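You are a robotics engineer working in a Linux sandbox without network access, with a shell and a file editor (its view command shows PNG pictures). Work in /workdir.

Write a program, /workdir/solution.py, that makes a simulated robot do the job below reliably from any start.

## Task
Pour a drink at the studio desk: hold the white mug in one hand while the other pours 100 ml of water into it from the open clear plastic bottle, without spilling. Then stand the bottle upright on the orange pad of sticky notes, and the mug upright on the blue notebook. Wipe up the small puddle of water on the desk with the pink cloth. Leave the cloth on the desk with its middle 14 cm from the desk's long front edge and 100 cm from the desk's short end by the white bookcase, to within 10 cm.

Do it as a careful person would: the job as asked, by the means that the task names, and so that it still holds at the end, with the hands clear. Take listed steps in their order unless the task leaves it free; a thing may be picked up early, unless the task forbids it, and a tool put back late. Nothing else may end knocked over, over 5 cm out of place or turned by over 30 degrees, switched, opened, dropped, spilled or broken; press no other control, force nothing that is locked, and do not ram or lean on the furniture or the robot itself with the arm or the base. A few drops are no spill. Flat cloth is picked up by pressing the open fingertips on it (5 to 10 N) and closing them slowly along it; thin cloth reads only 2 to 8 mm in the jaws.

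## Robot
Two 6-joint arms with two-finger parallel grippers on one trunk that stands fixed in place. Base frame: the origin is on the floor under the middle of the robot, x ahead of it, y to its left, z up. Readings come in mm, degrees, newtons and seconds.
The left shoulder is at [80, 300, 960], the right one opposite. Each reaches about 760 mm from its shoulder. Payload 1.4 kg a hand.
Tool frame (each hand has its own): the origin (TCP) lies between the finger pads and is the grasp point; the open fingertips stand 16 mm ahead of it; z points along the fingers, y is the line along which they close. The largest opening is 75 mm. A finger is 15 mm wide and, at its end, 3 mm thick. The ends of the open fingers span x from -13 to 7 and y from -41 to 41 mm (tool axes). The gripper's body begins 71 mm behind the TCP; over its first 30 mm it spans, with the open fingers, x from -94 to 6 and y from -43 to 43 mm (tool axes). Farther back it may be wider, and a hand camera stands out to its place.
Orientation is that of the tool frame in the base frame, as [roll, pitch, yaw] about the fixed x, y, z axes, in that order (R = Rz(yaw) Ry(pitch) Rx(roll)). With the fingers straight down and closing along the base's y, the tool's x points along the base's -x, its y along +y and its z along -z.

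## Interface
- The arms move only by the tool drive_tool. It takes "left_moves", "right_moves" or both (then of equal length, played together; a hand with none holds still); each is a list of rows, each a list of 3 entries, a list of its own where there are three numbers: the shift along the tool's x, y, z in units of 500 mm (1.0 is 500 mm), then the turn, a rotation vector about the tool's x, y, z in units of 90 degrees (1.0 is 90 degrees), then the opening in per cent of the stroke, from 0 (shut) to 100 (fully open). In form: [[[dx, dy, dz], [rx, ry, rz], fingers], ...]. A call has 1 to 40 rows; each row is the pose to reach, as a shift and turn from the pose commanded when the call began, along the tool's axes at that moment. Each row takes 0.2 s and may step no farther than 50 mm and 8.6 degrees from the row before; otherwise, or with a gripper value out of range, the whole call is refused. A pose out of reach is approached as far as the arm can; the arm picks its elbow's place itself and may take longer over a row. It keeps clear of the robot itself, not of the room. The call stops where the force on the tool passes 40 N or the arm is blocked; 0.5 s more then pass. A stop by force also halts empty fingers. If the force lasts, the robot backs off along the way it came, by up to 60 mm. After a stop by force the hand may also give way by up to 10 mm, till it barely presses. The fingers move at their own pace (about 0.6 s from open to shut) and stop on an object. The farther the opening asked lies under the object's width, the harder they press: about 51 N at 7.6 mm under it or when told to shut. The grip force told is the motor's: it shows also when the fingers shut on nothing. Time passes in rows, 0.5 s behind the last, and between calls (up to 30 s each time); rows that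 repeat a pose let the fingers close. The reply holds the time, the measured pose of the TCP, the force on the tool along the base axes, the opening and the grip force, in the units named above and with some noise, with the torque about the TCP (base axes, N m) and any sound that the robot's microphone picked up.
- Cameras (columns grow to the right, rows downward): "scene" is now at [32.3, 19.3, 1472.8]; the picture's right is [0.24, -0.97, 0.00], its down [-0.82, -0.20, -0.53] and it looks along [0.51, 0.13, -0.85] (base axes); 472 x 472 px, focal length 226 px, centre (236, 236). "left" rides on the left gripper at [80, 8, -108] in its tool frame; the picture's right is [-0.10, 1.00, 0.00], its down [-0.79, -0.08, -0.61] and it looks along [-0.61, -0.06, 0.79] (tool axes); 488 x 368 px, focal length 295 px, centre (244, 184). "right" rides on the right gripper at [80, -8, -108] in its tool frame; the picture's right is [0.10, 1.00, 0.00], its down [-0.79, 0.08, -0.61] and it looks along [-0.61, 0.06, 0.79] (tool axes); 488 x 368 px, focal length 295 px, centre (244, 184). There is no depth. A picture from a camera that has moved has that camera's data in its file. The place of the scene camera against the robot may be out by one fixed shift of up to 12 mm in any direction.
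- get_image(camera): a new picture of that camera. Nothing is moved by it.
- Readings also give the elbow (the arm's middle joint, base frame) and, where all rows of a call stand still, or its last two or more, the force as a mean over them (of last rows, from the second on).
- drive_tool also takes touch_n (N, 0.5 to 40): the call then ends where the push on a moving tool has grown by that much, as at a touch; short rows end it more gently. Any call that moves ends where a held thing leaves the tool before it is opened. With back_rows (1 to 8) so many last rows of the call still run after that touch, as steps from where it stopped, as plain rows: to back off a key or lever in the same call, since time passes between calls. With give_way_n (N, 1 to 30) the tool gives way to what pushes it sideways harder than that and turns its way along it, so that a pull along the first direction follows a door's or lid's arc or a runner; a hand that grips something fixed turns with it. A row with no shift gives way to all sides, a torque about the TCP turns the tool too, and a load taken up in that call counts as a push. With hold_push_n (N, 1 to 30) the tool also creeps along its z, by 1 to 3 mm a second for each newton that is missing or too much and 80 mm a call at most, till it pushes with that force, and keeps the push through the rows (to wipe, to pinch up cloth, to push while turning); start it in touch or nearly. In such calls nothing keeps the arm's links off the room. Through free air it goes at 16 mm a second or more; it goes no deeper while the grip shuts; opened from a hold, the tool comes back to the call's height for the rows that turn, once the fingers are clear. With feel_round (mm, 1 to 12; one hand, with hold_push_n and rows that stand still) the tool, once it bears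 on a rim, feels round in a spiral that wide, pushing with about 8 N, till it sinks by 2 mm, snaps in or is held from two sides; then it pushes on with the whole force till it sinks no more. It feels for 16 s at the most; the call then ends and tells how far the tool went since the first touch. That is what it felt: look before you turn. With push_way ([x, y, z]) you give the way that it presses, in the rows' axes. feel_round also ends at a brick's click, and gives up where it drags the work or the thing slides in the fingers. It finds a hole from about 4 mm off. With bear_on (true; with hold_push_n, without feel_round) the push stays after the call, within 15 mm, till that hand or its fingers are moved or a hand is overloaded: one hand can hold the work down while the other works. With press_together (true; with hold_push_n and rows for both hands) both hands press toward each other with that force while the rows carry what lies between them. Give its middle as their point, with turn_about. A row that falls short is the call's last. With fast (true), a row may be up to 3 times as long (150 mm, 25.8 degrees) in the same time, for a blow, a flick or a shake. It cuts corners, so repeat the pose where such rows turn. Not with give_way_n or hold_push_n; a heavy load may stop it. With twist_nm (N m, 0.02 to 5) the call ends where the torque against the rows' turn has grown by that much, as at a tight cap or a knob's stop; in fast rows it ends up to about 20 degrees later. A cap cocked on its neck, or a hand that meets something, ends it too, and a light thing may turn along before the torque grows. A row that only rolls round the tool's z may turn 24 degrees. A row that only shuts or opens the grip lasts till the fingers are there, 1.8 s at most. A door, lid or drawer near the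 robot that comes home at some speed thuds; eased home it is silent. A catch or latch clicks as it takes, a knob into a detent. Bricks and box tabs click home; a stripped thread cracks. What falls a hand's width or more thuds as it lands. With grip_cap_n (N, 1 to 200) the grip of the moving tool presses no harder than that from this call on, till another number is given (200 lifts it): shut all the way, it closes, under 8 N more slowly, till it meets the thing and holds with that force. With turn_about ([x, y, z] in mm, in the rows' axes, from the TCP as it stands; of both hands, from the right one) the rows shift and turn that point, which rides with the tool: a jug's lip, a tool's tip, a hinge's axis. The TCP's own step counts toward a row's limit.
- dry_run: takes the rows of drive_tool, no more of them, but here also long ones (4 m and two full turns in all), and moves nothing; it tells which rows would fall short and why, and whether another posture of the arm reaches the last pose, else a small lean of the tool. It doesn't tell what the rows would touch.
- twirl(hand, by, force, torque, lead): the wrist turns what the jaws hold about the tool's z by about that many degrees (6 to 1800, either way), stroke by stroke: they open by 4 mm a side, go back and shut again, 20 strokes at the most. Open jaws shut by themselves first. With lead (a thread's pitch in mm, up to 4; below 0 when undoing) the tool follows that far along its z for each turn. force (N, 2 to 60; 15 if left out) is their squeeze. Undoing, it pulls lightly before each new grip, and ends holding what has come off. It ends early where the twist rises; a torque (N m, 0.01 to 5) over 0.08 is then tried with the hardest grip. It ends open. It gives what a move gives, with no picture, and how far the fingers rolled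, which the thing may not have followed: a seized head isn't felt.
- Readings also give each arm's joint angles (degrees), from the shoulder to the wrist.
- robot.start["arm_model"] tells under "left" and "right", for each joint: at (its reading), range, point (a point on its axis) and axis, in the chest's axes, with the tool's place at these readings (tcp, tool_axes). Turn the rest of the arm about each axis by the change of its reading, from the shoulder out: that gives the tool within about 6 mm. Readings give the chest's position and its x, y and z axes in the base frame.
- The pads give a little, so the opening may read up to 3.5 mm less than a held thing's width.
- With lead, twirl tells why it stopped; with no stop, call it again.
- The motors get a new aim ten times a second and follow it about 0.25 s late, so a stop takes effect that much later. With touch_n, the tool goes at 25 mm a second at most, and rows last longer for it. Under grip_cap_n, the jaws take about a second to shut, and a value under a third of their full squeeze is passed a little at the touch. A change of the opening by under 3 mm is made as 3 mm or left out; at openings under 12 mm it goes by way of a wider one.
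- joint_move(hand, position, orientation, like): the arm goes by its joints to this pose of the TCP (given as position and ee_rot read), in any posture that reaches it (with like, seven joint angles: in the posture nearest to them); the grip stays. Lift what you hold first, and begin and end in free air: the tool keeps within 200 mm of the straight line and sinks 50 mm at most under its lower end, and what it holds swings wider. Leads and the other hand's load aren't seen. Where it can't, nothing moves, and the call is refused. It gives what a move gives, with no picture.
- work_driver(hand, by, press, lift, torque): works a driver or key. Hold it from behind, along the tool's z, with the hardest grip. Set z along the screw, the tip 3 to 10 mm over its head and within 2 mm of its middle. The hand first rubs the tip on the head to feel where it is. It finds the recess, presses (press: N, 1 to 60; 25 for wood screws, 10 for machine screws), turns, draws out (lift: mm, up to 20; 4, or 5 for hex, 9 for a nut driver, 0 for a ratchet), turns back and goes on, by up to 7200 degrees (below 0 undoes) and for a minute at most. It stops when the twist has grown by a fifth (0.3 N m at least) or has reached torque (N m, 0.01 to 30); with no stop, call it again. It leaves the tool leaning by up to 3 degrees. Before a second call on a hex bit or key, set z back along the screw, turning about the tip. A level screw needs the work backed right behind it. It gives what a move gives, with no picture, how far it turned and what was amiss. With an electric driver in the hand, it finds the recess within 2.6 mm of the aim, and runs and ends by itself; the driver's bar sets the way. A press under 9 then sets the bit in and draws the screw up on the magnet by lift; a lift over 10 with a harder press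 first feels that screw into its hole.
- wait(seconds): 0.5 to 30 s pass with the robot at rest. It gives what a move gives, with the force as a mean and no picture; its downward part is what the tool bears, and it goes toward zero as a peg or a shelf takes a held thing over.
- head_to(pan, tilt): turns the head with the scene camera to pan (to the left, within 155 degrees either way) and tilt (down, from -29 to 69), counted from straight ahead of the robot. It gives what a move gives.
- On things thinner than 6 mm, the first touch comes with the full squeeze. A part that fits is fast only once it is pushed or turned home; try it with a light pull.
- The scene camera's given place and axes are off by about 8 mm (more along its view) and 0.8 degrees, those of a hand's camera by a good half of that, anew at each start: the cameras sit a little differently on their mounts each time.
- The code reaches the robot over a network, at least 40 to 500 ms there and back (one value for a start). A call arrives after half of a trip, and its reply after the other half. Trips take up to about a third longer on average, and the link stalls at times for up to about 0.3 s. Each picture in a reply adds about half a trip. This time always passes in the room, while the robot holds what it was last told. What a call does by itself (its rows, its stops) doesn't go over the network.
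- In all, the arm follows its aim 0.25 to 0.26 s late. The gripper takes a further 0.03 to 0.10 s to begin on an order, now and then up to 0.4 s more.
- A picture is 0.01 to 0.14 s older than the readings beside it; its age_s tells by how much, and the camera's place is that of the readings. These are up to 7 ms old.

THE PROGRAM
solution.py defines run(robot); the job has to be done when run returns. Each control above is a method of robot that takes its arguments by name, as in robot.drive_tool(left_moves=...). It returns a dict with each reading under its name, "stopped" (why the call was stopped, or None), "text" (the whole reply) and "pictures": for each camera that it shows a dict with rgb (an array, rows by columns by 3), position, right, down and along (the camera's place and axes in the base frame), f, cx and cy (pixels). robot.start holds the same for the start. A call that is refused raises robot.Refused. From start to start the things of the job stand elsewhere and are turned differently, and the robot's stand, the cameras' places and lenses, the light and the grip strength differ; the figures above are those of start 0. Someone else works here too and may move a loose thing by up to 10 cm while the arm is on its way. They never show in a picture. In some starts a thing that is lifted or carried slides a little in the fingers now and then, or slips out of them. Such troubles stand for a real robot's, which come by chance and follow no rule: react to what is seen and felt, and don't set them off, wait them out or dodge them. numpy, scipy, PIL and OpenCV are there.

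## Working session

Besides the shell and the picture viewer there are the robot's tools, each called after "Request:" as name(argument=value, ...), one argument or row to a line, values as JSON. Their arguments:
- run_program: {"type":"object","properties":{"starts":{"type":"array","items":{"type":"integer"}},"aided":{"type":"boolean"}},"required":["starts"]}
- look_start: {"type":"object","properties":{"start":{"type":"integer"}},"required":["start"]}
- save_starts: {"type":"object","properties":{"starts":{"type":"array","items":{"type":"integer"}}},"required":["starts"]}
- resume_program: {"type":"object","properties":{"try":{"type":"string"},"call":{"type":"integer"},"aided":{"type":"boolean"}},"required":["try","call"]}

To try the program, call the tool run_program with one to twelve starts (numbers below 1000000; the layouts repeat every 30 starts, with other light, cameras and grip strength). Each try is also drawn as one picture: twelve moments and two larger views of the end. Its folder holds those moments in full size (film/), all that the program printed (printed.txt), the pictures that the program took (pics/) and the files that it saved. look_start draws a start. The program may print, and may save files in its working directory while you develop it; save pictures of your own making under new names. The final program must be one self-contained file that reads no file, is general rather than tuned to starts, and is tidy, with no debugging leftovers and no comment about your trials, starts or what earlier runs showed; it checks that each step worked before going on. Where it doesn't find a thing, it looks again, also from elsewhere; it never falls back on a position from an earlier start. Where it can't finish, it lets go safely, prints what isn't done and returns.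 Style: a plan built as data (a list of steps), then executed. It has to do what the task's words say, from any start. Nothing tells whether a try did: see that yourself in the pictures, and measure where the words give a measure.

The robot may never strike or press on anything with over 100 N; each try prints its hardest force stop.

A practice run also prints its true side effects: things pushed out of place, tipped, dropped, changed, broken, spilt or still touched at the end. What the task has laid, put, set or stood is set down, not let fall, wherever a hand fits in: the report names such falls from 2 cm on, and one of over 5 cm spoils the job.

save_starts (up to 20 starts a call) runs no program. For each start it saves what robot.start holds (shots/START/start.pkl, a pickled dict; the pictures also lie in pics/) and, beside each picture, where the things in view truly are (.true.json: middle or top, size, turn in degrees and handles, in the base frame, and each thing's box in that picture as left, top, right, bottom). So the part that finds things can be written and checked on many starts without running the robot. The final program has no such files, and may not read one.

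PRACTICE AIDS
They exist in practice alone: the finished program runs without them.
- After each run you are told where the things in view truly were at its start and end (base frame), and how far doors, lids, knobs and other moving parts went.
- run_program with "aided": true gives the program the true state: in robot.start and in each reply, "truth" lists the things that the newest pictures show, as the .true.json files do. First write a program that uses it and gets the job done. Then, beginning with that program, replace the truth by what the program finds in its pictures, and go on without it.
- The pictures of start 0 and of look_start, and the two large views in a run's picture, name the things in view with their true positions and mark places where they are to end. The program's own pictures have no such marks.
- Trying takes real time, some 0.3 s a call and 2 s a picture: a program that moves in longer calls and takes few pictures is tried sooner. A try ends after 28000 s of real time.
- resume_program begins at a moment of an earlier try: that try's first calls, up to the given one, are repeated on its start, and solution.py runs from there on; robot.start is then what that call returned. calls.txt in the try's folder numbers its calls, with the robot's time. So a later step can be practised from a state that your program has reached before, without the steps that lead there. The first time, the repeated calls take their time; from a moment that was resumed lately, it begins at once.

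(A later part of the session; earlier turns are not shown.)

```bash
cd /workdir && sed -n 560,1080p solution.py
```

```text
    def find(self, view, near, reach, doubt):
        """Search round a place for the thing standing upright."""
        fit = self.close_by(view, near, UP, doubt.lean)
        if fit.score < self.least + 0.2:
            blur = blurs_for(view, near)[0]
            step = max(view.pixel_at(near) * blur, reach / 85)
            levels = np.arange(-2 * doubt.height, 2 * doubt.height + 0.1, 4) if view.camera != "scene" else (0.0,)
            places = grid(near, reach, step * (1.5 if len(levels) > 5 else 1), levels)
            fit = best_of([fit, self.search(view, places, UP, blur, doubt.lean, 5)])
        if view.camera == "scene":
            return fit
        axes = [normed(UP + np.radians(doubt.lean) * toward(way)) for way in range(0, 360, 90)]
        middle = fit.centre + self.middle * fit.axes[:, 2]
        return best_of([fit] + [self.refine(view, middle - self.middle * axis, axis, 5, doubt.lean) for axis in axes])


class Slab:
    """A flat box of one colour; its origin is the middle of its top."""

    def __init__(self, size, colour, contrast, least):
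        self.size, self.colour, self.origin, self.least, self.lean = size, colour, size[2], least, 30.0
        self.shape = Outline()
        half = np.array([size[0], size[1], 0]) / 2
        for out, side in (((1, 0, 0), (0, 1, 0)), ((0, 1, 0), (1, 0, 0))):
            for sign in (1, -1):
                middle, run = sign * half * out, 0.88 * half * side
                self.shape.add(np.linspace(middle - run, middle + run, 12), -sign * np.array(out), colour, contrast)

    def find(self, view, near, reach, doubt):
        blurs = blurs_for(view, near)
        places = grid(near, reach, max(1.5 * view.pixel_at(near) * blurs[0], reach / 70))
        colour = sample(view.feature(self.colour, blurs[0]), view.project(places[None]), cv2.BORDER_CONSTANT)[0]
        places = places[np.argsort(-colour)[:700]]
        yaws = np.arange(0, 90 if self.size[0] == self.size[1] else 180, 7.5)
        tries = np.column_stack([np.repeat(places, len(yaws), 0), np.tile(yaws, len(places))])
        spread = np.array([5, 5, doubt.height, 4])

        def score(x, blur):
            return self.shape.score(view, Rot.from_euler("z", x[:, 3:], degrees=True).as_matrix(), x[:, :3], blur)

        stayed = np.column_stack([np.tile(near, (len(yaws), 1)), yaws])
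        starts = peaks(tries, score(tries, blurs[0]), 25, 3) + peaks(stayed, score(stayed, blurs[0]), 25, 1)
        fits = [climb(score, start, 0.6 * spread, blurs, spread) for start in starts]
        best, value = max(fits, key=lambda fit: fit[1] - min(0.1, length(fit[0][:3] - near) / 300))
        return Fit(best[:3], turn(best[3] * UP), value)


THINGS = {
    "mug": Round(mug_outline, MUG_H, -MUG_H / 2, 0.5, 0.9),
    "bottle": Round(bottle_outline, 0.0, 100.0, 0.38, 1.5),
    "pad": Slab(PAD, "pad", 0.6, 0.35),
    "notebook": Slab(NOTEBOOK, "notebook", 0.4, 0.35),
}
BODIES = {
    "mug": np.vstack([around(MUG_R + 3, z)[0] for z in (0, -MUG_H)]),
    "bottle": np.vstack([around(r + 4, z)[0] for r, z in ((BOTTLE_R, 0), (BOTTLE_R, 155), (RING_R, BOTTLE_H))]),
}
HANDLE_WAYS = np.arange(0, 360, 5)


def handle_evidence(view, rim):
    """For each bearing: how much a light handle shows there beside the mug's body."""
    free = view.without([rim + BODIES["mug"]]).open
    light = view.feature("light", 1.0)
    bow = np.radians(np.linspace(-60, 75, 16))
    evidence = []
    for way in HANDLE_WAYS:
        line = rim + np.outer(MUG_R + 33 * np.cos(bow), toward(way)) + np.outer(29 * np.sin(bow) - 45, UP)
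        uv = view.project(line)
        across = normed(np.gradient(uv, axis=0))[:, ::-1] * (1, -1) * 11 / view.pixel_at(rim)
        lines = np.stack([uv, uv + across, uv - across])
        values, seen = sample(light, lines), sample(free, lines, cv2.BORDER_CONSTANT)
        beside = (values[1:] * seen[1:]).sum(0) / np.maximum(seen[1:].sum(0), 1e-6)
        seen = seen[0] * (seen[1:].sum(0) > 0.5)
        evidence.append((np.clip(values[0] - beside, -0.6, 0.6) * seen).sum() / (4 + seen.sum()))
    return np.array(evidence)


def neck_outline(eye):
    """The orange ring of the bottle's neck about its middle, seen from the mouth; its far half shows through."""
    shape = Outline()
    for first, side, weight in ((-90, 1, 1.0), (90, -1, 0.6)):
        for radius, sign in ((RING_R, -1), (RING_INNER, 1)):
            points, out = around(radius, sign * side * np.ptp(RING) / 2, first, first + 180, 18)
            across = out - np.outer(out[:, 0] * eye[0] / max(eye[1], 0.2 * eye[0]), UP)
            shape.add(points, sign * across, "orange", 0.3, weight)
    return shape


NECK = Round(neck_outline, 0.0, 0.0, 0.36, None)


def water_level(view, mug):
    """The height of the water over the foot of a mug with this pose, and how clearly its edge shows."""
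    rim, axis = mug[:3, 3], mug[:3, 2]
    axes = facing(rim, axis, view.p)
    heights = np.arange(MUG_FLOOR + 3, 70, 0.25)
    ring = around(MUG_INNER, 0, 100, 260, 60)[0] @ axes.T
    edges = rim + (heights[:, None, None] - MUG_H - ring[:, 2:] / axis[2]) * axis + ring
    uv = view.project(edges)
    across = normed(np.gradient(uv, axis=1))[..., ::-1] * (1, -1)
    across *= 1.2 * np.sign((across * (view.project(edges - axis) - uv)).sum(-1, keepdims=True))
    image = view.feature("water", 0.8)
    seen = sample(view.open * view.hull(around(MUG_INNER - 1.5, 0, count=48)[0] @ axes.T + rim), uv)
    rise = np.clip(sample(image, uv + across) - sample(image, uv - across), -0.08, 0.08) / 0.08
    clearness = np.convolve((rise * seen).sum(1) / (8 + seen.sum(1)), np.hanning(9) / 4, "same")
    return heights[np.argmax(clearness)], clearness.max()


def find_desk(view):
    """The desk's pose: at its front right corner, x along the front edge to that corner, y to the back."""
    warm, light = view.feature("warm", 1.0), view.feature("light", 1.0)

    def step(image, points, out):
        outside, inside = (sample(image, view.project(points + way * out), cv2.BORDER_REFLECT) for way in (12, -12))
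        return np.tanh((outside - inside) / 0.3).mean(-1)

    def crest(places, values):
        near = np.linalg.norm(places - places[np.argmax(values)], axis=1) < 40
        return places[near & (values >= values.max() - 0.2)].mean(0)

    def front(yaw):
        starts = at(WORK_AREA, DESK_Z) - np.arange(-100, 500, 4.0)[:, None] * toward(yaw + 90)
        values = step(warm, starts[:, None] + np.linspace(-350, 550, 60)[:, None] * toward(yaw), -toward(yaw + 90))
        return values.max(), yaw, crest(starts, values)

    front_score, yaw, start = max((front(yaw) for yaw in np.arange(-100, 0, 0.5)), key=lambda line: line[0])
    corners = start + np.arange(300, 1300, 4.0)[:, None] * toward(yaw)
    ends = corners[:, None] + np.linspace(20, 650, 60)[:, None] * toward(yaw + 90)
    values = (step(warm, ends, toward(yaw)) + step(light, ends, toward(yaw))) / 2
    return pose(turn(yaw * UP), crest(corners, values)), min(front_score, values.max())


def cloth_patch(view):
    """The points of the largest pink patch, taken to lie on the desk."""
    pink = (view.feature("cloth", 1.0) * view.open > 0.22).astype(np.uint8)
    _, labels, stats, _ = cv2.connectedComponentsWithStats(cv2.morphologyEx(pink, cv2.MORPH_CLOSE, np.ones((3, 3))))
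    best = np.zeros((0, 3))
    for label in 1 + np.argsort(-stats[1:, cv2.CC_STAT_AREA])[:4]:
        rough = view.on_level(np.argwhere(labels == label)[:, ::-1].mean(0), DESK_Z + 10)
        places = grid(rough, 260, 4.0)
        inside = sample((labels == label).astype(np.float32), view.project(places[None]), cv2.BORDER_CONSTANT)[0] > 0.5
        if inside.sum() > len(best) and length(rough[:2]) < 1100:
            best = places[inside]
    return best


def puddle_evidence(view, centres):
    """For each place on the desk: how well a smooth patch with a sharp, closed edge shows round it."""
    radii, ways, contrast = np.arange(9, 56, 1.5), around(1, 0, count=36)[1], 0.08
    uv = view.project(centres[:, None, None] + ways[:, None] * radii[:, None]).reshape(len(centres), -1, 2)
    light = sample(view.feature("light", 0.7), uv).reshape(-1, len(ways), len(radii))
    seen = sample(view.open, uv, cv2.BORDER_CONSTANT).reshape(light.shape)
    drop = light[..., :-2] - light[..., 2:]
    edge = drop[..., 3:-3] - np.maximum(0, (drop[..., :-6] + drop[..., 6:]) / 2)
    rough = np.cumsum(np.minimum(np.abs(drop[..., :-6]), 0.15), -1) / np.arange(1, edge.shape[-1] + 1)
    gain = ((np.clip(edge / contrast, -1, 1) - rough / contrast) * seen[..., 4:-4])[..., 4:]
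    best = gain[:, 0]
    for way in range(1, len(ways)):
        padded = np.pad(best, ((0, 0), (3, 3)), constant_values=-99)
        best = gain[:, way] + np.max([padded[:, k:k + best.shape[1]] - 0.1 * (k - 3) ** 2 for k in range(7)], 0)
    return best.max(1) / len(ways)


# ---------------------------------------------------------------- the robot

FRICTION = np.array([0.2, 0.55, 0.4, 0.36, 0.32, 0.34])
COMPLIANCE = np.array([0.72, 0.72, 0.72, 2.9, 5.7, 5.7])
ROW_TIME, ROW_LIMIT, CALL_ROWS = 0.2, (48.0, 8.2), 40
TIPS = np.array([0.0, 0.0, 16.0])
HAND_BODY = np.array([(x, y, z) for x in (-98, 10) for y in (-54, 54) for z in (-110, -47)], float)
HAND_HULL = np.array([(x, y * side, z) for side in (-1, 0, 1) for x, y, z in (
    (0, 41, 16), (-30, 47, -15), (-60, 54, -47), (-94, 54, -71),
    (-45, 54, -71), (6, 54, -56), (55, 25, -90), (100, 25, -95))])


class Link:
    """The robot and its latest readings."""

    def __init__(self, robot):
        self.robot, self.reply = robot, robot.start

    def call(self, name, **arguments):
        try:
            reply = getattr(self.robot, name)(**arguments)
        except self.robot.Refused as refusal:
            raise Trouble(f"{name} was refused: {refusal}") from refusal
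        if "left_joint angles" in reply:
            self.reply = reply
        return reply

    def picture(self, camera):
        return self.call("get_image", camera=camera)["pictures"][camera]


class Hand:
    """Moves and pictures in true poses. The motors' aim leads the soft joints by their friction and their sag."""

    def __init__(self, link, name):
        self.link, self.name = link, name
        self.arm = Arm(link.reply, name)
        self.aim = self.joints
        self.opening = 100.0
        self.way_out = []
        self.bear(0.0)
        R = Rot.from_euler("xyz", link.reply[name + "_ee_rot"], degrees=True).as_matrix()
        tool = pose(R, link.reply[name + "_position"])
        self.mount = self.given_mount = np.linalg.inv(tool) @ camera_pose(link.reply["pictures"][name])

    @property
    def joints(self):
        return np.array(self.link.reply[self.name + "_joint angles"])[Arm.TURNING]

    @property
    def tool(self):
        return self.arm.tool(self.joints)

    @property
    def width(self):
        return self.link.reply[self.name + "_width"]

    def view_of(self, picture):
        joints = self.arm.solve(camera_pose(picture) @ np.linalg.inv(self.given_mount), self.joints, -5, np.zeros(9))[0]
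        view = View(picture, self.arm.tool(joints) @ self.mount, self.name, joints)
        view.hide_hand(self.arm.tool(joints), self.width)
        return view

    def look(self):
        return self.view_of(self.link.picture(self.name))

    def bodies(self):
        """Sets of points that enclose the hand and the links of its arm."""
        T, points, _ = self.arm.chain(self.joints, self.arm.error)
        ball = 55 * np.vstack([np.eye(3), -np.eye(3)])
        ends = [*points[1:5], placed(T, (0, 0, -110))]
        return [placed(T, HAND_HULL)] + [np.vstack([a + ball, b + ball]) for a, b in zip(ends, ends[1:])]

    def downward(self, tips, heading, spare=15.0):
        """The steepest pose with the fingertips at a place, that leaves some reach to spare outward and upward."""
        way = bearing(tips - self.arm.foot)
        for lean in range(0, 60, 5):
            R = turn(lean * toward(way - 90)) @ pointing(heading)
            T = pose(R, tips - R @ TIPS)
            if all(self.arm.can_reach(shifted(T, spare * toward(way) + up * UP)) for up in (0, 40)):
                break
        return T

    def bear(self, weight, point=(0.0, 0.0, 0.0)):
        """From the next move on, hold up a weight (N) at a point of the tool; below 0, press down with it."""
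        self.weight, self.weight_point, self.trim = weight, point, np.zeros(6)

    def relax(self):
        """Aim at where the arm is, so that it stays there when the fingers open."""
        self.bear(0.0)
        self.drive(np.linspace(self.aim, self.joints, 3)[1:])

    def sag(self, joints):
        T, points, axes = self.arm.chain(joints, self.arm.error)
        torques = (axes * np.cross(placed(T, self.weight_point) - points, self.weight * UP)).sum(1) / 1000
        return COMPLIANCE * torques + self.trim

    def paced(self, path, speed):
        """Joint readings along a path, one for each row, gently started and ended."""
        poses = [self.arm.as_read(joints) for joints in path]
        way = np.cumsum([0] + [max(*np.multiply(apart(A, B), (1, 5.8)), 1e-6) for A, B in zip(poses, poses[1:])])
        count = int(np.ceil(way[-1] * np.pi / 2 / (ROW_TIME * speed)))
        marks = way[-1] * (1 - np.cos(np.pi * np.arange(1, count + 1) / count)) / 2
        return np.column_stack([np.interp(marks, way, column) for column in np.transpose(path)])

    def follow(self, path, speed=180.0, touching=False):
        """Drive through a list of joint readings, after taking up any change of the load."""
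        start = last = self.joints
        slack = self.aim - start - self.sag(start)
        lead = np.clip(slack, -FRICTION, FRICTION)
        ramp = int(np.abs(slack - lead).max() / 0.35)
        aims = list(np.linspace(self.aim, self.aim - slack + lead, ramp + 1)[1:])
        for joints in self.paced([start, *path, *[start] * (len(path) == 0)], speed):
            lead = np.clip(lead + 8 * (joints - last), -FRICTION, FRICTION)
            aims.append(joints + lead + self.sag(joints))
            last = joints
        self.drive(np.clip(aims, self.arm.range[:, 0] + 0.1, self.arm.range[:, 1] - 0.1))
        if touching:
            return
        slack = self.aim - self.joints - self.sag(self.joints)
        miss = slack - np.where(np.abs(last - start) > 0.3, lead, np.clip(slack, -FRICTION, FRICTION))
        if self.weight:
            self.trim = np.clip(self.trim + 0.7 * miss, -3, 3)
        else:
            self.aim = self.aim - np.sign(miss) * np.maximum(np.abs(miss) - 0.25, 0.3 * np.abs(miss))

    def drive(self, aims):
        poses = [self.arm.as_read(self.aim)]
        for goal in map(self.arm.as_read, aims):
            last, count = poses[-1], int(1 + max(np.divide(apart(poses[-1], goal), ROW_LIMIT)))
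            poses += [between(last, goal, (k + 1) / count) for k in range(count)]
        self.aim = aims[-1]
        for first in range(0, len(poses) - 1, CALL_ROWS):
            steps = np.linalg.inv(poses[first]) @ poses[first + 1:first + 1 + CALL_ROWS]
            rows = [[(T[:3, 3] / 500).tolist(), (turn_of(T[:3, :3]) / 90).tolist(), self.opening] for T in steps]
            stopped = self.link.call("drive_tool", **{self.name + "_moves": rows})["stopped"]
            if stopped:
                if "left the tool" in stopped:
                    self.bear(0.0)
                self.aim = self.joints + self.sag(self.joints)
                raise Trouble(f"the {self.name} arm stopped: {stopped}")

    def move(self, *poses, **options):
        """Drive the tool on straight lines through poses."""
        path, last = [self.joints], self.tool
        for goal in poses:
            count = int(1 + max(np.divide(apart(last, goal), (25, 5))))
            for k in range(count):
                path.append(self.arm.reach(between(last, goal, (k + 1) / count), path[-1])[0])
            if np.greater(apart(self.arm.tool(path[-1]), goal), (8, 12)).any():
                raise Trouble(f"a pose is out of the {self.name} arm's reach")
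            last = goal
        self.follow(path[1:], **options)

    def settle(self, *poses, within=2.0, **options):
        """Move, and make up for what the soft joints leave undone."""
        self.move(*poses, **options)
        for _ in range(2):
            if max(np.multiply(apart(self.tool, poses[-1]), (1, 2))) > within:
                self.move(poses[-1], speed=60)

    def swing(self, goal, **options):
        """Go to a pose by turning all joints evenly."""
        self.follow(np.linspace(self.joints, self.arm.reach(goal, self.joints)[0], 13)[1:], **options)

    def back_out(self):
        """Leave by the poses that were noted on the way in."""
        poses, self.way_out = self.way_out, []
        if poses:
            self.move(poses[0], speed=70, touching=True)
            self.move(*poses[1:])

    def fingers(self, *widths, **options):
        """Open or close the fingers through widths, one a row."""
        rows = [[[0, 0, 0], [0, 0, 0], float(np.clip(100 * width / STROKE, 0, 100))] for width in widths]
        self.opening = rows[-1][2]
        if self.link.call("drive_tool", **{self.name + "_moves": rows}, **options)["stopped"]:
            self.aim = self.joints
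            self.link.call("drive_tool", **{self.name + "_moves": rows[-1:] * 4})


# ---------------------------------------------------------------- the job

DRINK_ML = 100.0
CLOTH_GOAL = (-1000.0, 140.0, 0.0)
ML_PER_MM = np.pi * MUG_INNER ** 2 / 1000
RIM_GRIP = np.array([6.0, 37.0, 9.0])
BOTTLE_GRIP_HEIGHT, BOTTLE_GRIP_DEPTH, BOTTLE_GRIP_PITCH, BOTTLE_GRIP_N = 108.0, 1.0, 10.0, 30.0
GRIP_WIDTHS = {"mug": (3.0, 16.0), "bottle": (50.0, 68.0), "cloth": (1.5, 40.0)}
WEIGHTS = {"mug": 3.0, "bottle": 3.3}
SUPPORTS = {"mug": "notebook", "bottle": "pad"}
CARRY_Z = DESK_Z + 36
HEAD_VIEWS = [(0, 45), (-15, 48), (15, 50), (0, 55)]
PUDDLE_VIEWS = [(18, -50), (32, -10), (0, 10), (None, -30), (None, -65), (45, -40), (-15, -20), (None, 10)]
TRIES = 8


class Job:
    def __init__(self, robot):
        self.link = Link(robot)
        self.left, self.right, self.head = Hand(self.link, "left"), Hand(self.link, "right"), Head()
        self.hand_for = {"mug": self.left, "bottle": self.right, "cloth": self.left}
        self.survey = Survey({"left": self.left.arm, "right": self.right.arm, "scene": self.head})
        self.head_views = cycle(HEAD_VIEWS)
        self.axes, self.held, self.first_heading = {}, {}, {}
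        self.handle = np.zeros(len(HANDLE_WAYS))
        self.overview = self.desk = self.steady = self.puddle = None
        self.way_back = []
        self.miss = np.zeros(3)
        self.ml = self.tilt = self.heading = 0.0

    # ------------------------------------------------------------ where things are

    def pose_of(self, name):
        if name in self.held:
            return self.hand_for[name].tool @ self.held[name]
        return pose(np.eye(3), self.survey.place(name))

    def beyond(self, name, place):
        """How far a place lies outside the edge of the pad or the notebook."""
        outside = np.abs((place - self.survey.place(name)) @ self.axes[name])[:2] - np.array(THINGS[name].size[:2]) / 2
        return length(np.maximum(outside, 0)) + min(outside.max(), 0)

    def footing(self, place):
        """The height of what lies under a place."""
        under = [THINGS[name].origin for name in self.axes if self.beyond(name, place) < 0]
        return DESK_Z + max(under, default=0.0)

    def clearance(self, points, names):
        """How near some points come to the mug or the bottle."""
        gaps = []
        for name in names:
            body = placed(self.pose_of(name), BODIES[name])
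            middle = body.mean(0)
            radius = np.linalg.norm((body - middle)[:, :2], axis=1).max()
            aside = np.linalg.norm((points - middle)[:, :2], axis=1) - radius
            gaps.append(np.maximum(aside, points[:, 2] - body[:, 2].max()).min())
        return min(gaps)

    def doubt(self, camera):
        if camera == "scene":
            return Doubt(2, 1)
        known = sum(seen.camera == camera for seen in self.survey.sightings)
        return Doubt(12, 4) if known == 0 else Doubt(6, 3) if known < 3 else Doubt(4, 2)

    def scene(self):
        return self.head.view_of(self.link.picture("scene")).without(self.left.bodies() + self.right.bodies())

    def sight(self, view, name, reach):
        """Look for a thing within a reach of where it should be; tell whether it was seen."""
        return (self.sight_round if name in BODIES else self.sight_flat)(view, name, reach)

    def sight_round(self, view, name, reach):
        """Look for the standing mug or bottle, and take it into the survey."""
        thing, near = THINGS[name], self.survey.place(name)
        fit = thing.find(view, at(near, self.footing(near) + thing.origin), reach, self.doubt(view.camera))
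        if fit.score < thing.least:
            return False
        spot = self.survey.spot_of.get(name)
        level = self.footing(fit.centre) + thing.origin
        self.survey.add(name, view, fit.centre, fit.axes[:, 2], level, 30.0 if view.camera == "scene" else thing.lean)
        if name == "mug":
            self.handle = handle_evidence(view, fit.centre) + self.handle * (self.survey.spot_of[name] == spot)
        return True

    def sight_flat(self, view, name, reach):
        """Look for the pad or the notebook. A view that shows only part of it just tells whether it has been moved."""
        thing, near = THINGS[name], at(self.survey.place(name), DESK_Z + THINGS[name].origin)
        view = view.without(placed(self.pose_of(other), body) for other, body in BODIES.items())
        fit = thing.find(view, near, reach, self.doubt(view.camera))
        if fit.score < thing.least:
            return False
        if fit.score > thing.least + 0.35 and not self.held:
            self.survey.add(name, view, fit.centre, UP, near[2], thing.lean)
        elif name not in self.axes or (fit.score > thing.least + 0.15 and length(fit.centre - near) > 18):
            self.survey.expect(name, at(fit.centre, near[2]))
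        else:
            return True
        self.axes[name] = fit.axes
        return True

    def park(self, hand):
        way = 25 if hand is self.left else -35
        hand.swing(pose(pointing(way), hand.arm.foot + 300 * toward(way) + 1000 * UP))

    def lookout(self, name, aside=0.0):
        """A pose high over the desk from which the camera of the hand that takes a thing sees it."""
        foot, place = self.hand_for[name].arm.foot, at(self.survey.place(name), 0)
        way = bearing(place - foot) + aside
        back, pitch = (170, 60) if name == "bottle" else (90, 75)
        return pose(pointing(way, pitch), at(place - max(back, length(place - foot) - 430) * toward(way), 1010))

    def locate(self, name):
        """Find the mug or the bottle with its hand's camera; failing that, by way of the scene camera."""
        hand = self.hand_for[name]
        for aside in (0, 20, -20):
            hand.swing(self.lookout(name, aside))
            view = hand.look()
            if self.sight(view, name, 130):
                return view
            self.park(hand)
            self.sight(self.scene(), name, 400)
        raise Trouble(f"the {name} was not found")

    def sight_again(self, name):
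        """Look at the mug or the bottle on the way to it; tell by how much that has corrected its place."""
        place = self.survey.place(name)
        if not self.sight(self.hand_for[name].look(), name, 130) or length(self.survey.place(name) - place) > 35:
            raise Trouble(f"the {name} is no longer where it was")
        return length(self.survey.place(name) - place)

    def look_round(self):
        """The bottle may hide the pad from the head; the right camera finds it then."""
        self.park(self.left)
        self.park(self.right)
        pan, tilt = next(self.head_views)
        self.link.call("head_to", pan=pan, tilt=tilt)
        self.overview = self.link.picture("scene")
        if find_desk(self.head.view_of(self.overview))[1] < 0.35:
            raise Trouble("the edges of the desk were not found")
        for name in THINGS:
            if not self.sight(self.head.view_of(self.overview), name, 450) and name != "pad":
                raise Trouble(f"the {name} was not found")

    def learn_hand(self, name, others):
        """Find a hand's fingers against its camera, and its arm's errors from a few looks at things."""
        hand = self.hand_for[name]
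        pictures = [self.link.picture(hand.name)]
        for aside in (-25, 25, 0):
            hand.swing(self.lookout(name, aside))
            pictures.append(self.link.picture(hand.name))
        views = [View(picture, camera_pose(picture), hand.name, None) for picture in pictures]
        shift, score = fit_fingers(views, hand.given_mount)
        if score < 0.25:
            raise Trouble(f"the {hand.name} fingers were not made out")
        hand.mount = shifted(hand.given_mount, -shift)
        found = 0
        for picture in pictures[1:]:
            found += self.sight(hand.view_of(picture), name, 130)
            for other in others:
                self.sight(hand.view_of(picture), other, 35 if other in self.survey.spot_of else 400)
        if found < 2:
            self.locate(name)
            raise Trouble(f"the {name} was seen too seldom")

    def learn_hands(self):
        self.learn_hand("bottle", ("mug", "pad"))
        if "pad" not in self.axes:
            self.look_round()
            raise Trouble("the pad was not found")
        self.park(self.right)
        self.learn_hand("mug", ("bottle",))
        self.desk = find_desk(self.head.view_of(self.overview))[0]

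    # ------------------------------------------------------------ holding mug and bottle

    def holding(self, name, foot, heading):
```

```bash
cd /workdir && sed -n 1080,1602p solution.py
```

```text
    def holding(self, name, foot, heading):
        """The tool's pose that holds the mug or the bottle upright with its foot at a place."""
        return pose(turn(heading * UP), foot + THINGS[name].origin * UP) @ np.linalg.inv(self.held[name])

    def foot_of(self, name):
        return placed(self.pose_of(name), -THINGS[name].origin * UP)

    def heading_of(self, name):
        return bearing(self.pose_of(name)[:3, 0])

    def gripped(self, name):
        low, high = GRIP_WIDTHS[name]
        return low < self.hand_for[name].width < high

    def check_grip(self, name, view=None):
        """Make sure that a thing is in the hand and see how it sits there; a given view may show only part of it."""
        hand, thing = self.hand_for[name], THINGS[name]
        if not self.gripped(name):
            raise Trouble(f"the {name} is not in the hand")
        gain = 0.08 if view or name == "bottle" else 0.0
        view = view or hand.look()
        tool = hand.arm.tool(view.reading)
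        T = tool @ self.held[name]
        fit = thing.refine(view, T[:3, 3], T[:3, 2], (2.5, 1.5, 3) if name == "bottle" else 4, 2.5)
        if name == "bottle" or fit.score < 0.5:
            fit = best_of([fit, thing.in_jaws(view, T[:3, 3], T[:3, 2])])
        if name == "mug" and fit.score < 0.45:
            fit = best_of([fit, thing.close_by(view, T[:3, 3], T[:3, 2], 8, 22)])
        seen = pose(upright(fit.axes[:, 2]).T @ upright(T[:3, 2]) @ T[:3, :3], fit.centre)
        if fit.score > max(thing.least - 0.08, thing.score(view, T[:3, 3], T[:3, 2]) + gain):
            self.held[name] = np.linalg.inv(tool) @ seen

    def bear(self, name):
        poured = self.ml / 100 * (1 if name == "mug" else -1)
        self.hand_for[name].bear(WEIGHTS[name] + poured, placed(self.held[name], (50 - THINGS[name].origin) * UP))

    def lift(self, name):
        """Take the weight of a thing that has just been gripped, and raise it."""
        hand, foot = self.hand_for[name], self.survey.place(name) - THINGS[name].origin * UP
        self.check_grip(name)
        self.first_heading[name] = self.heading_of(name)
        self.bear(name)
        hand.way_out = []
        raised = shifted(hand.tool, max(CARRY_Z - foot[2], 20) * UP)
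        nearer = [shifted(raised, back * normed(at(hand.arm.foot - foot, 0))) for back in range(0, 31, 5)]
        hand.settle(next(filter(hand.arm.can_reach, nearer), nearer[-1]), within=4, speed=70)
        self.check_grip(name)

    def carry(self, name, place, heading, z=CARRY_Z):
        hand, low = self.hand_for[name], CARRY_Z - self.foot_of(name)[2]
        rise = [shifted(hand.tool, low * UP)] if low > 10 else []
        hand.settle(*rise, self.holding(name, at(place, z), heading), within=4, speed=130)
        self.check_grip(name)

    def stand(self, name, place):
        """Lower a thing that hangs over a place, let the place take its weight, and leave it."""
        hand, heading = self.hand_for[name], self.heading_of(name)
        foot = at(place, self.footing(place))
        hand.settle(self.holding(name, foot + 10 * UP, heading), speed=60)
        down = self.holding(name, foot - UP, heading)
        hand.move(down, speed=25, touching=True)
        hand.bear(0.0)
        hand.move(down, speed=25, touching=True)
        self.release(name)

    def release(self, name):
        hand, T = self.hand_for[name], self.pose_of(name)
        origin = THINGS[name].origin if name in THINGS else 0.0
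        self.survey.expect(name, at(T[:3, 3], self.footing(T[:3, 3]) + origin))
        del self.held[name]
        hand.relax()
        hand.fingers(*np.linspace(hand.width + 5, STROKE, 5), STROKE, STROKE)
        if name == "bottle":
            back = -toward(bearing(T[:3, 0]))
            hand.way_out = [shifted(hand.tool, 20 * back + 10 * UP), shifted(hand.tool, 70 * back + 20 * UP),
                            self.bottle_pose(25, 130, 40)]
        else:
            clear = backed(hand.tool, 50)
            hand.way_out = [clear, hand.downward(at(clear[:3, 3], 960), bearing(T[:3, 0]))]
        hand.back_out()

    def put_back(self, name):
        place = self.survey.place(name)
        if length((self.foot_of(name) - place)[:2]) > 40:
            self.carry(name, place, self.first_heading[name])
        self.stand(name, place)

    def end_place(self, name):
        """Place and heading at which a held thing is to end: the middle of its support, or the nearest in reach."""
        arm, middle = self.hand_for[name].arm, self.survey.place(SUPPORTS[name])
        way = bearing(middle - arm.foot)
        heading = self.mug_heading() if name == "mug" else way
        for short in range(0, 25, 2):
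            place = middle - short * toward(way)
            if all(arm.can_reach(self.holding(name, at(place, z), heading), 0.5) for z in (middle[2], CARRY_Z)):
                break
        return place, heading

    def make_room(self, name):
        """Carry the mug or the bottle, if it is held, to hang over the place where it is to end."""
        if name in self.held:
            self.carry(name, *self.end_place(name), CARRY_Z + 4 * (name == "mug"))

    # ------------------------------------------------------------ taking the mug

    def rim_pose(self, wall, pitch):
        return pose(pointing(wall - 90, pitch), self.survey.place("mug") + pointing(wall - 90) @ RIM_GRIP)

    def rim_grasp(self):
        """The steepest pinch on the rim that is in reach and clear, best with the handle away from the bottle."""
        arm, handle = self.left.arm, HANDLE_WAYS[np.argmax(self.handle)]
        way = bearing(self.survey.place("mug") - arm.foot)
        walls = [wall for wall in way + np.arange(30, 195, 10) if abs(wrapped(handle - wall)) >= 50]
        walls.sort(key=lambda wall: abs(wall - way - 145) + 3 * max(0, 50 - abs(wrapped(handle - wall - 168))))
        for pitch in range(90, 30, -5):
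            for wall in walls:
                grasp = self.rim_pose(wall, pitch)
                farther = shifted(grasp, 4 * toward(way))
                if (self.clearance(placed(grasp, HAND_HULL), ["bottle"]) > 15
                        and arm.can_reach(backed(farther, 45), 0.5) and arm.can_reach(shifted(farther, 15 * UP))):
                    return wall, pitch
        raise Trouble("the mug is out of reach")

    def pinch_mug(self):
        hand = self.left
        self.locate("mug")
        wall, pitch = self.rim_grasp()
        hand.way_out = [hand.downward(at(backed(self.rim_pose(wall, pitch), 60)[:3, 3], 985), wall - 90)]
        hand.swing(hand.way_out[0])
        for back in (60, 45, 45, 45):
            hand.settle(backed(self.rim_pose(wall, pitch), back))
            if self.sight_again("mug") < 3 and back < 60:
                break
        grasp = self.rim_pose(wall, pitch)
        hand.way_out.insert(0, backed(grasp, 45))
        hand.move(grasp, speed=70)
        rim, view = self.survey.place("mug"), hand.look()
        fit = THINGS["mug"].refine(view, rim, UP, 5, 2)
        if fit.score < 0.4 or length(fit.centre - rim) > 12:
            raise Trouble("the mug's rim is not between the fingers")
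        hand.fingers(60, 45, 30, 22, 15, 0, 0, 0)
        self.held["mug"] = np.linalg.inv(hand.tool) @ pose(turn((wall - 90) * UP), fit.centre)
        self.handle = np.roll(self.handle, -round((wall - 90) / 5))
        self.lift("mug")
        return pitch

    def free_spot(self):
        """A place on the bare desk where the left hand reaches the mug from straight above."""
        def room(place):
            in_front_strip = 110 - abs(placed(np.linalg.inv(self.desk), place)[1] - 130)
            gaps = [self.beyond(name, place) for name in self.axes] + [self.clearance(place[None], ["bottle"]) - 30]
            return min(*gaps, in_front_strip, 70) - 0.01 * length(place - self.pose_of("mug")[:3, 3])

        foot = at(self.left.arm.foot, DESK_Z)
        return max((foot + far * toward(way) for far in range(430, 511, 20) for way in range(-60, 10, 2)), key=room)

    def take_mug(self):
        """The camera sees into the mug only from straight above, so a far mug is first brought nearer."""
        self.make_room("bottle")
        if self.pinch_mug() < 80:
            spot = self.free_spot()
            self.carry("mug", spot, self.heading_of("mug"))
            self.stand("mug", spot)
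            self.pinch_mug()

    def mug_heading(self):
        """The heading over the notebook that turns the mug's handle away from where the cloth is used and left."""
        place = self.survey.place("notebook")
        away = bearing(-self.desk[:3, 0] - self.desk[:3, 1]) - HANDLE_WAYS[np.argmax(self.handle)]
        headings = bearing(place - self.left.arm.foot) + np.arange(-60, 76, 15)
        return min(headings, key=lambda heading: max(abs(wrapped(heading - away)), 70) + 0.1 * abs(heading - 30))

    # ------------------------------------------------------------ taking the bottle

    def bottle_pose(self, pitch, back=0.0, up=0.0):
        place = self.survey.place("bottle")
        heading = bearing(place - self.right.arm.foot)
        R = pointing(heading, pitch)
        return pose(R, place + (BOTTLE_GRIP_HEIGHT + up) * UP + BOTTLE_GRIP_DEPTH * R[:, 2] - back * toward(heading))

    def check_seat(self):
        """A bottle that has slid far in the fingers would bring the hand too near the mug, so it is taken anew."""
        neck, place = BOTTLE_H * UP, self.survey.place("bottle")
        meant = placed(np.linalg.inv(self.bottle_pose(BOTTLE_GRIP_PITCH)), place + neck)
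        if length(placed(self.held["bottle"], neck) - meant) > 20:
            self.put_back("bottle")
            raise Trouble("the bottle has slid in the fingers")

    def take_bottle(self):
        hand = self.right
        self.make_room("mug")
        self.sight(self.locate("bottle"), "pad", 130)
        for pitch, back, up in [(25, 130, 40), (BOTTLE_GRIP_PITCH, 100, 16)] + 3 * [(BOTTLE_GRIP_PITCH, 62, 10)]:
            hand.way_out.insert(0, self.bottle_pose(pitch, back, up))
            hand.settle(hand.way_out[0], within=4 if back > 70 else 2)
            if self.sight_again("bottle") < 1.5 and back < 70:
                break
        place, grasp = self.survey.place("bottle"), self.bottle_pose(BOTTLE_GRIP_PITCH)
        hand.move(grasp, speed=60)
        view = hand.look()
        fit = THINGS["bottle"].refine(view, place, UP, 5, 2)
        if fit.score < 0.35:
            raise Trouble("the bottle is not between the fingers")
        hand.fingers(*[0] * 8, grip_cap_n=BOTTLE_GRIP_N)
        self.held["bottle"] = np.linalg.inv(hand.tool) @ pose(turn(bearing(place - hand.arm.foot) * UP), place)
        self.held["bottle"][1, 3] = 0.0
        self.lift("bottle")
        self.check_seat()

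    # ------------------------------------------------------------ pouring

    def tipped(self, lip, tilt):
        """The right tool's pose that tips the bottle to the left of the pouring heading, with its lip at a place."""
        spin = 22 * min(1, tilt / 70)
        R = turn(self.heading * UP) @ turn([-tilt, 0, 0]) @ turn([0, 0, spin])
        return pose(R, lip - R @ (BOTTLE_H * UP + 12 * toward(90 - spin))) @ np.linalg.inv(self.held["bottle"])

    def over_rim(self, rim, short, tilt):
        """The right tool's pose that has the tipped bottle's lip above a rim, short of its middle."""
        above = np.interp(tilt, (66, 72, 85, 100), (39, 34, 27, 23))
        return self.tipped(rim + turn(self.heading * UP) @ (-4, -short, above) - self.miss, tilt)

    def measure(self, view):
        """The water in the held mug, in ml; none shows where its edge is not seen."""
        level, clearness = water_level(view, self.left.arm.tool(view.reading) @ self.held["mug"])
        return (level - MUG_FLOOR) * ML_PER_MM if clearness > 0.35 else 0.0

    def sight_neck(self, view, reach=0):
        """Learn how far the left camera sees the bottle's neck from where the right arm has it."""
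        T = self.pose_of("bottle")
        ring = placed(T, np.mean(RING) * UP) + self.miss
        fit = NECK.refine(view, ring, T[:3, 2], 4, 2)
        if reach or fit.score < NECK.least + 0.2:
            fit = best_of([fit, NECK.close_by(view, ring, T[:3, 2], 2, reach or 20)])
        if fit.score < NECK.least:
            return False
        change = fit.centre - ring
        self.miss = self.miss + change * (1.0 if reach else 0.6 if length(change) > 3.5 else 0.0)
        return True

    def meet(self):
        """Tip the bottle to short of pouring, then bring the mug under its lip along the left camera's sight."""
        front = placed(self.desk, np.column_stack([np.arange(-1300, -700, 5.0), np.full(120, 140), np.zeros(120)]))
        spot = min(front, key=lambda place: abs(length(at(place, 0) - self.left.arm.foot) - 440))
        self.heading, self.miss = bearing(spot - self.right.arm.foot) - 8, np.zeros(3)
        side, rim = toward(self.heading + 90), at(spot, CARRY_Z + MUG_H)
        self.carry("bottle", spot - 200 * side, self.heading)
        self.check_seat()
        meeting = self.holding("mug", at(spot, CARRY_Z), self.heading - 15)
        sight = normed(rim - 36 * side + 40 * UP - (meeting @ self.left.mount)[:3, 3])
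        self.carry("mug", spot - 80 * sight, self.heading - 15, CARRY_Z - 80 * sight[2])
        tilts = np.linspace(0, 60, 13)
        lips = zip(np.interp(tilts, (0, 60), (188, 62)), np.interp(tilts, (0, 30, 60), (118, 100, 54)), tilts)
        tipping = [self.tipped(rim - short * side + above * UP, tilt) for short, above, tilt in lips]
        self.way_back = tipping[::-1]
        self.right.move(*tipping, self.over_rim(rim, 24, 68), speed=130)
        for back, short, tilt, reach in ((80, 24, 68, 42), (80, 22, 68, 12), (40, 18, 70, 0), (0, 15, 72, 0)):
            self.right.settle(self.over_rim(rim, short, tilt), speed=60)
            foot = at(spot, CARRY_Z) - back * sight
            self.left.settle(self.holding("mug", foot, self.heading - 15), within=3, speed=60)
            view = self.left.look().without([placed(self.pose_of("mug"), BODIES["mug"])] if reach else [])
            if not self.sight_neck(view, reach):
                raise Trouble("the bottle's neck is not seen over the mug")
        self.way_back[:0] = [self.over_rim(rim, 15, 72), self.over_rim(rim + 6 * UP, 40, 66)]

    def hold_tilt(self, tilt, seconds):
        """Hold the bottle over the mug at a tilt; then read the water and see where the neck is."""
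        pushed = at((self.left.tool - self.steady)[:2, 3], 0)
        if length(pushed) > 10 or not self.gripped("bottle") or tilt > 104:
            raise Trouble("the bottle does not pour as it should")
        self.right.move(self.over_rim(self.pose_of("mug")[:3, 3] - pushed, 15, tilt), speed=60)
        self.link.call("wait", seconds=seconds)
        view = self.left.look()
        past_hand = view.without([placed(self.right.tool, HAND_BODY) + self.miss])
        self.check_grip("mug", past_hand.without([placed(self.pose_of("bottle"), BODIES["bottle"]) + self.miss]))
        self.ml = self.measure(past_hand) or self.ml
        return view

    def let_flow(self, tilt):
        """Tip by small steps, the smaller the fuller the mug and the faster its water rises, till it reads full."""
        unseen = 0
        while True:
            before = self.ml
            view = self.hold_tilt(tilt, 0.6)
            self.tilt, rise = max(self.tilt, tilt), self.ml - before
            if self.ml + rise / 2 > DRINK_ML:
                return tilt
            unseen = 0 if self.sight_neck(view) else unseen + 1
            if unseen > 2:
                raise Trouble("the bottle's neck is no longer seen over the mug")
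            if not unseen:
                longest = 1.5 if tilt < 80 and not self.ml else 1.0
                tilt += np.clip((DRINK_ML - self.ml - 2 * rise) / 40, 0.2 * (rise < 2), longest)

    def pour(self):
        """Running water reads too high, so each reading of full is checked with the bottle tipped back a little."""
        self.meet()
        self.steady, tilt = self.left.tool, 72.0
        while self.ml and tilt < self.tilt - 5:
            tilt += 2
            self.sight_neck(self.hold_tilt(tilt, 0.5))
        while self.ml < DRINK_ML - 2.5:
            tilt = self.let_flow(tilt)
            self.hold_tilt(tilt - 3.5, 2.0)
        self.right.move(self.way_back.pop(0), speed=120)
        self.right.move(self.way_back.pop(0), self.way_back[0], speed=100)
        self.sight(self.scene(), "pad", 130)
        self.tip_back()
        self.check_grip("mug")
        self.ml = self.measure(self.left.look()) or self.ml
        if self.ml < DRINK_ML - 7:
            raise Trouble(f"the mug holds only {self.ml:.0f} ml")

    def tip_back(self):
        poses, self.way_back = self.way_back, []
        if poses:
            self.right.move(*poses, speed=130)

    # ------------------------------------------------------------ standing them in their places

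    def stand_on(self, name, margin):
        """Stand a thing on its support, and see that its middle is a margin inside the edge."""
        hand, support = self.hand_for[name], SUPPORTS[name]
        self.check_grip(name)
        for _ in range(3):
            place = self.survey.place(support)
            self.make_room(name)
            self.sight(self.scene() if name == "bottle" else hand.look(), support, 130)
            if length(self.survey.place(support) - place) < 5:
                break
        self.stand(name, self.end_place(name)[0])
        self.sight(self.locate(name), support, 130)
        if self.beyond(support, self.survey.place(name)) > -margin:
            raise Trouble(f"the {name} does not stand well on the {support}")

    def stand_bottle(self):
        self.make_room("mug")
        self.stand_on("bottle", 12)
        self.park(self.right)

    def stand_mug(self):
        self.stand_on("mug", MUG_R)

    # ------------------------------------------------------------ the cloth

    def find_puddle(self):
        """Water shows faintly, so look from several sides; a view with no bearing aims at the likeliest place."""
        hand = self.left
        places = grid(at(hand.arm.foot + 380 * toward(15), DESK_Z), 300, 7.0)
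        evidence, likeliest = [], None
        for way, heading in PUDDLE_VIEWS:
            over = hand.arm.foot + 340 * toward(way) if way is not None else likeliest - 60 * toward(heading)
            outward = at(over - hand.arm.foot, 0)
            over = hand.arm.foot + np.clip(length(outward), 250, 370) * normed(outward)
            hand.swing(pose(pointing(heading), at(over, 1000)))
            evidence.append(puddle_evidence(hand.look(), places))
            best = np.sort(evidence, 0)[-3:].mean(0)
            likeliest = places[np.argmax(best)]
            near = np.linalg.norm(places - likeliest, axis=1)
            if len(evidence) >= 3 and best.max() > max(0.33, best[near > 70].max() + 0.3 - 0.035 * len(evidence)):
                self.puddle = places[(near < 30) & (best > 0.8 * best.max())].mean(0)
                return
        raise Trouble("the puddle was not found")

    def sight_cloth(self, view):
        patch = cloth_patch(view)
        if len(patch) > 300:
            self.survey.expect("cloth", patch.mean(0))
        return len(patch) > 300

    def locate_cloth(self):
        hand = self.left
        if "cloth" in self.survey.expected:
            hand.swing(self.lookout("cloth"))
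            if self.sight_cloth(hand.look()):
                return
        for way in (35, 0, -35, 70):
            hand.swing(pose(pointing(way), hand.arm.foot + 330 * toward(way) + 1000 * UP))
            if self.sight_cloth(hand.look()):
                return
        raise Trouble("the cloth was not found")

    def take_cloth(self):
        hand = self.left
        self.locate_cloth()
        for height, short in ((150, 60), (45, 0)):
            middle = self.survey.place("cloth")
            outward, heading = at(middle - hand.arm.foot, 0), self.clear_heading(middle)
            spot = at(middle - np.clip(length(outward) - 520, 0, 40) * normed(outward), self.footing(middle))
            hand.way_out = [hand.downward(at(spot - 60 * normed(outward), 960), heading)]
            hand.move(hand.downward(spot - short * toward(heading) + height * UP, heading))
            if not self.sight_cloth(hand.look()) or length(self.survey.place("cloth") - middle) > 35:
                raise Trouble("the cloth is no longer where it was")
        down = hand.downward(spot + 3 * UP, heading)
        hand.way_out.insert(0, shifted(down, 50 * UP))
        hand.move(down, speed=60, touching=True)
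        hand.bear(-6.5, TIPS)
        hand.move(down, speed=60, touching=True)
        hand.fingers(*np.linspace(70, 0, 15), 0, 0, 0)
        hand.bear(0.0)
        self.held["cloth"] = np.linalg.inv(hand.tool) @ pose(turn(heading * UP), middle)
        hand.way_out = []
        hand.move(shifted(down, 50 * UP), hand.downward(spot + 120 * UP, heading), speed=80, touching=True)
        self.check_cloth()

    def check_cloth(self):
        if not self.gripped("cloth"):
            raise Trouble("the cloth is not in the hand")

    def clear_heading(self, place):
        """The heading of the left hand that keeps it best off the mug and the bottle while it is down at a place."""
        def room(heading):
            points = placed(pose(pointing(heading), place + TIPS), HAND_HULL)
            return min(self.clearance(points, BODIES), 110) - 0.1 * abs(heading - straight)

        straight = bearing(place - self.left.arm.foot)
        return max(straight + np.arange(-90, 91, 10), key=room)

    def wipe(self):
        hand, heading = self.left, self.clear_heading(self.puddle)
        down = hand.downward(self.puddle + 7 * UP, heading, spare=50)
        over = hand.downward(self.puddle + 120 * UP, heading)
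        hand.move(over, speed=150)
        self.check_cloth()
        hand.move(down, speed=100, touching=True)
        hand.bear(-4.0, TIPS)
        spiral = [min(33, angle / 10, (1380 - angle) / 10) * toward(angle) for angle in range(0, 1381, 30)]
        hand.move(*[shifted(down, shift) for shift in spiral], speed=80, touching=True)
        hand.bear(0.0)
        hand.move(over, speed=100, touching=True)
        self.check_cloth()
        heading = bearing(self.puddle - hand.arm.foot)
        beside = self.puddle + turn(heading * UP) @ (-30, 130, 190)
        hand.move(hand.downward(beside, heading), speed=150)
        left_over = puddle_evidence(hand.look(), grid(self.puddle, 25, 5.0)).max()
        if left_over > 0.4:
            raise Trouble("the puddle is still there")

    def lay_cloth(self):
        hand, goal = self.left, placed(self.desk, CLOTH_GOAL)

        def room(place):
            gap = min(self.beyond("notebook", place), self.clearance(place[None], BODIES))
            return min(gap, 115) - 0.6 * length(place - goal)

        shifts = [(x, y, 0) for x in range(-30, 41, 10) for y in (0, 10, 20)]
        middle = max(placed(self.desk, np.add(CLOTH_GOAL, shifts)), key=room)
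        heading = self.clear_heading(middle)
        spot = middle - at(pointing(heading) @ self.held["cloth"][:3, 3], 0)
        hand.move(hand.downward(self.puddle + 200 * UP, heading), hand.downward(spot + 200 * UP, heading), speed=150)
        self.check_cloth()
        hand.move(*[hand.downward(spot + z * UP, heading) for z in (70, 10)], speed=100, touching=True)
        self.release("cloth")
        self.locate_cloth()
        if length(self.survey.place("cloth") - goal) > 65:
            raise Trouble("the cloth lies too far from its place")
        self.park(hand)

    # ------------------------------------------------------------ carrying out steps

    def recover(self):
        """After a trouble: bottle upright, lost things given up, and empty hands open and away from things."""
        with suppress(Trouble):
            self.tip_back()
        for name in [name for name in self.held if not self.gripped(name)]:
            with suppress(Trouble):
                self.release(name)
        for hand in (self.left, self.right):
            if not any(self.hand_for[name] is hand for name in self.held):
                with suppress(Trouble):
                    hand.bear(0.0)
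                    hand.back_out()

    def carry_out(self, step):
        take = {"mug": self.take_mug, "bottle": self.take_bottle, "cloth": self.take_cloth}
        for _ in range(TRIES):
            try:
                for name in step.holds:
                    if name not in self.held:
                        take[name]()
                step.act(self)
                return True
            except Trouble as trouble:
                print(f"{step.what}: {trouble}")
                self.recover()
        return False

    def let_go(self):
        """Put what is still held back where it was taken."""
        for name in list(self.held):
            hand, place = self.hand_for[name], self.survey.place(name)
            with suppress(Trouble):
                if name == "cloth":
                    heading = self.heading_of(name)
                    hand.move(*[hand.downward(at(place, DESK_Z + z), heading) for z in (200, 10)], touching=True)
                    self.release(name)
                else:
                    self.put_back(name)
                self.park(hand)


Step = namedtuple("Step", "what holds act")

PLAN = [
    Step("look over the desk", (), Job.look_round),
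    Step("check the arms against their cameras", (), Job.learn_hands),
    Step("pour 100 ml into the mug", ("mug", "bottle"), Job.pour),
    Step("stand the bottle on the pad", ("bottle",), Job.stand_bottle),
    Step("stand the mug on the notebook", ("mug",), Job.stand_mug),
    Step("find the puddle", (), Job.find_puddle),
    Step("wipe up the puddle", ("cloth",), Job.wipe),
    Step("leave the cloth in its place", ("cloth",), Job.lay_cloth),
]


def run(robot):
    job = Job(robot)
    for number, step in enumerate(PLAN):
        if not job.carry_out(step):
            job.let_go()
            print("Not done: " + "; ".join(later.what for later in PLAN[number:]))
            return
    print(f"Done; the mug holds about {job.ml:.0f} ml.")
```

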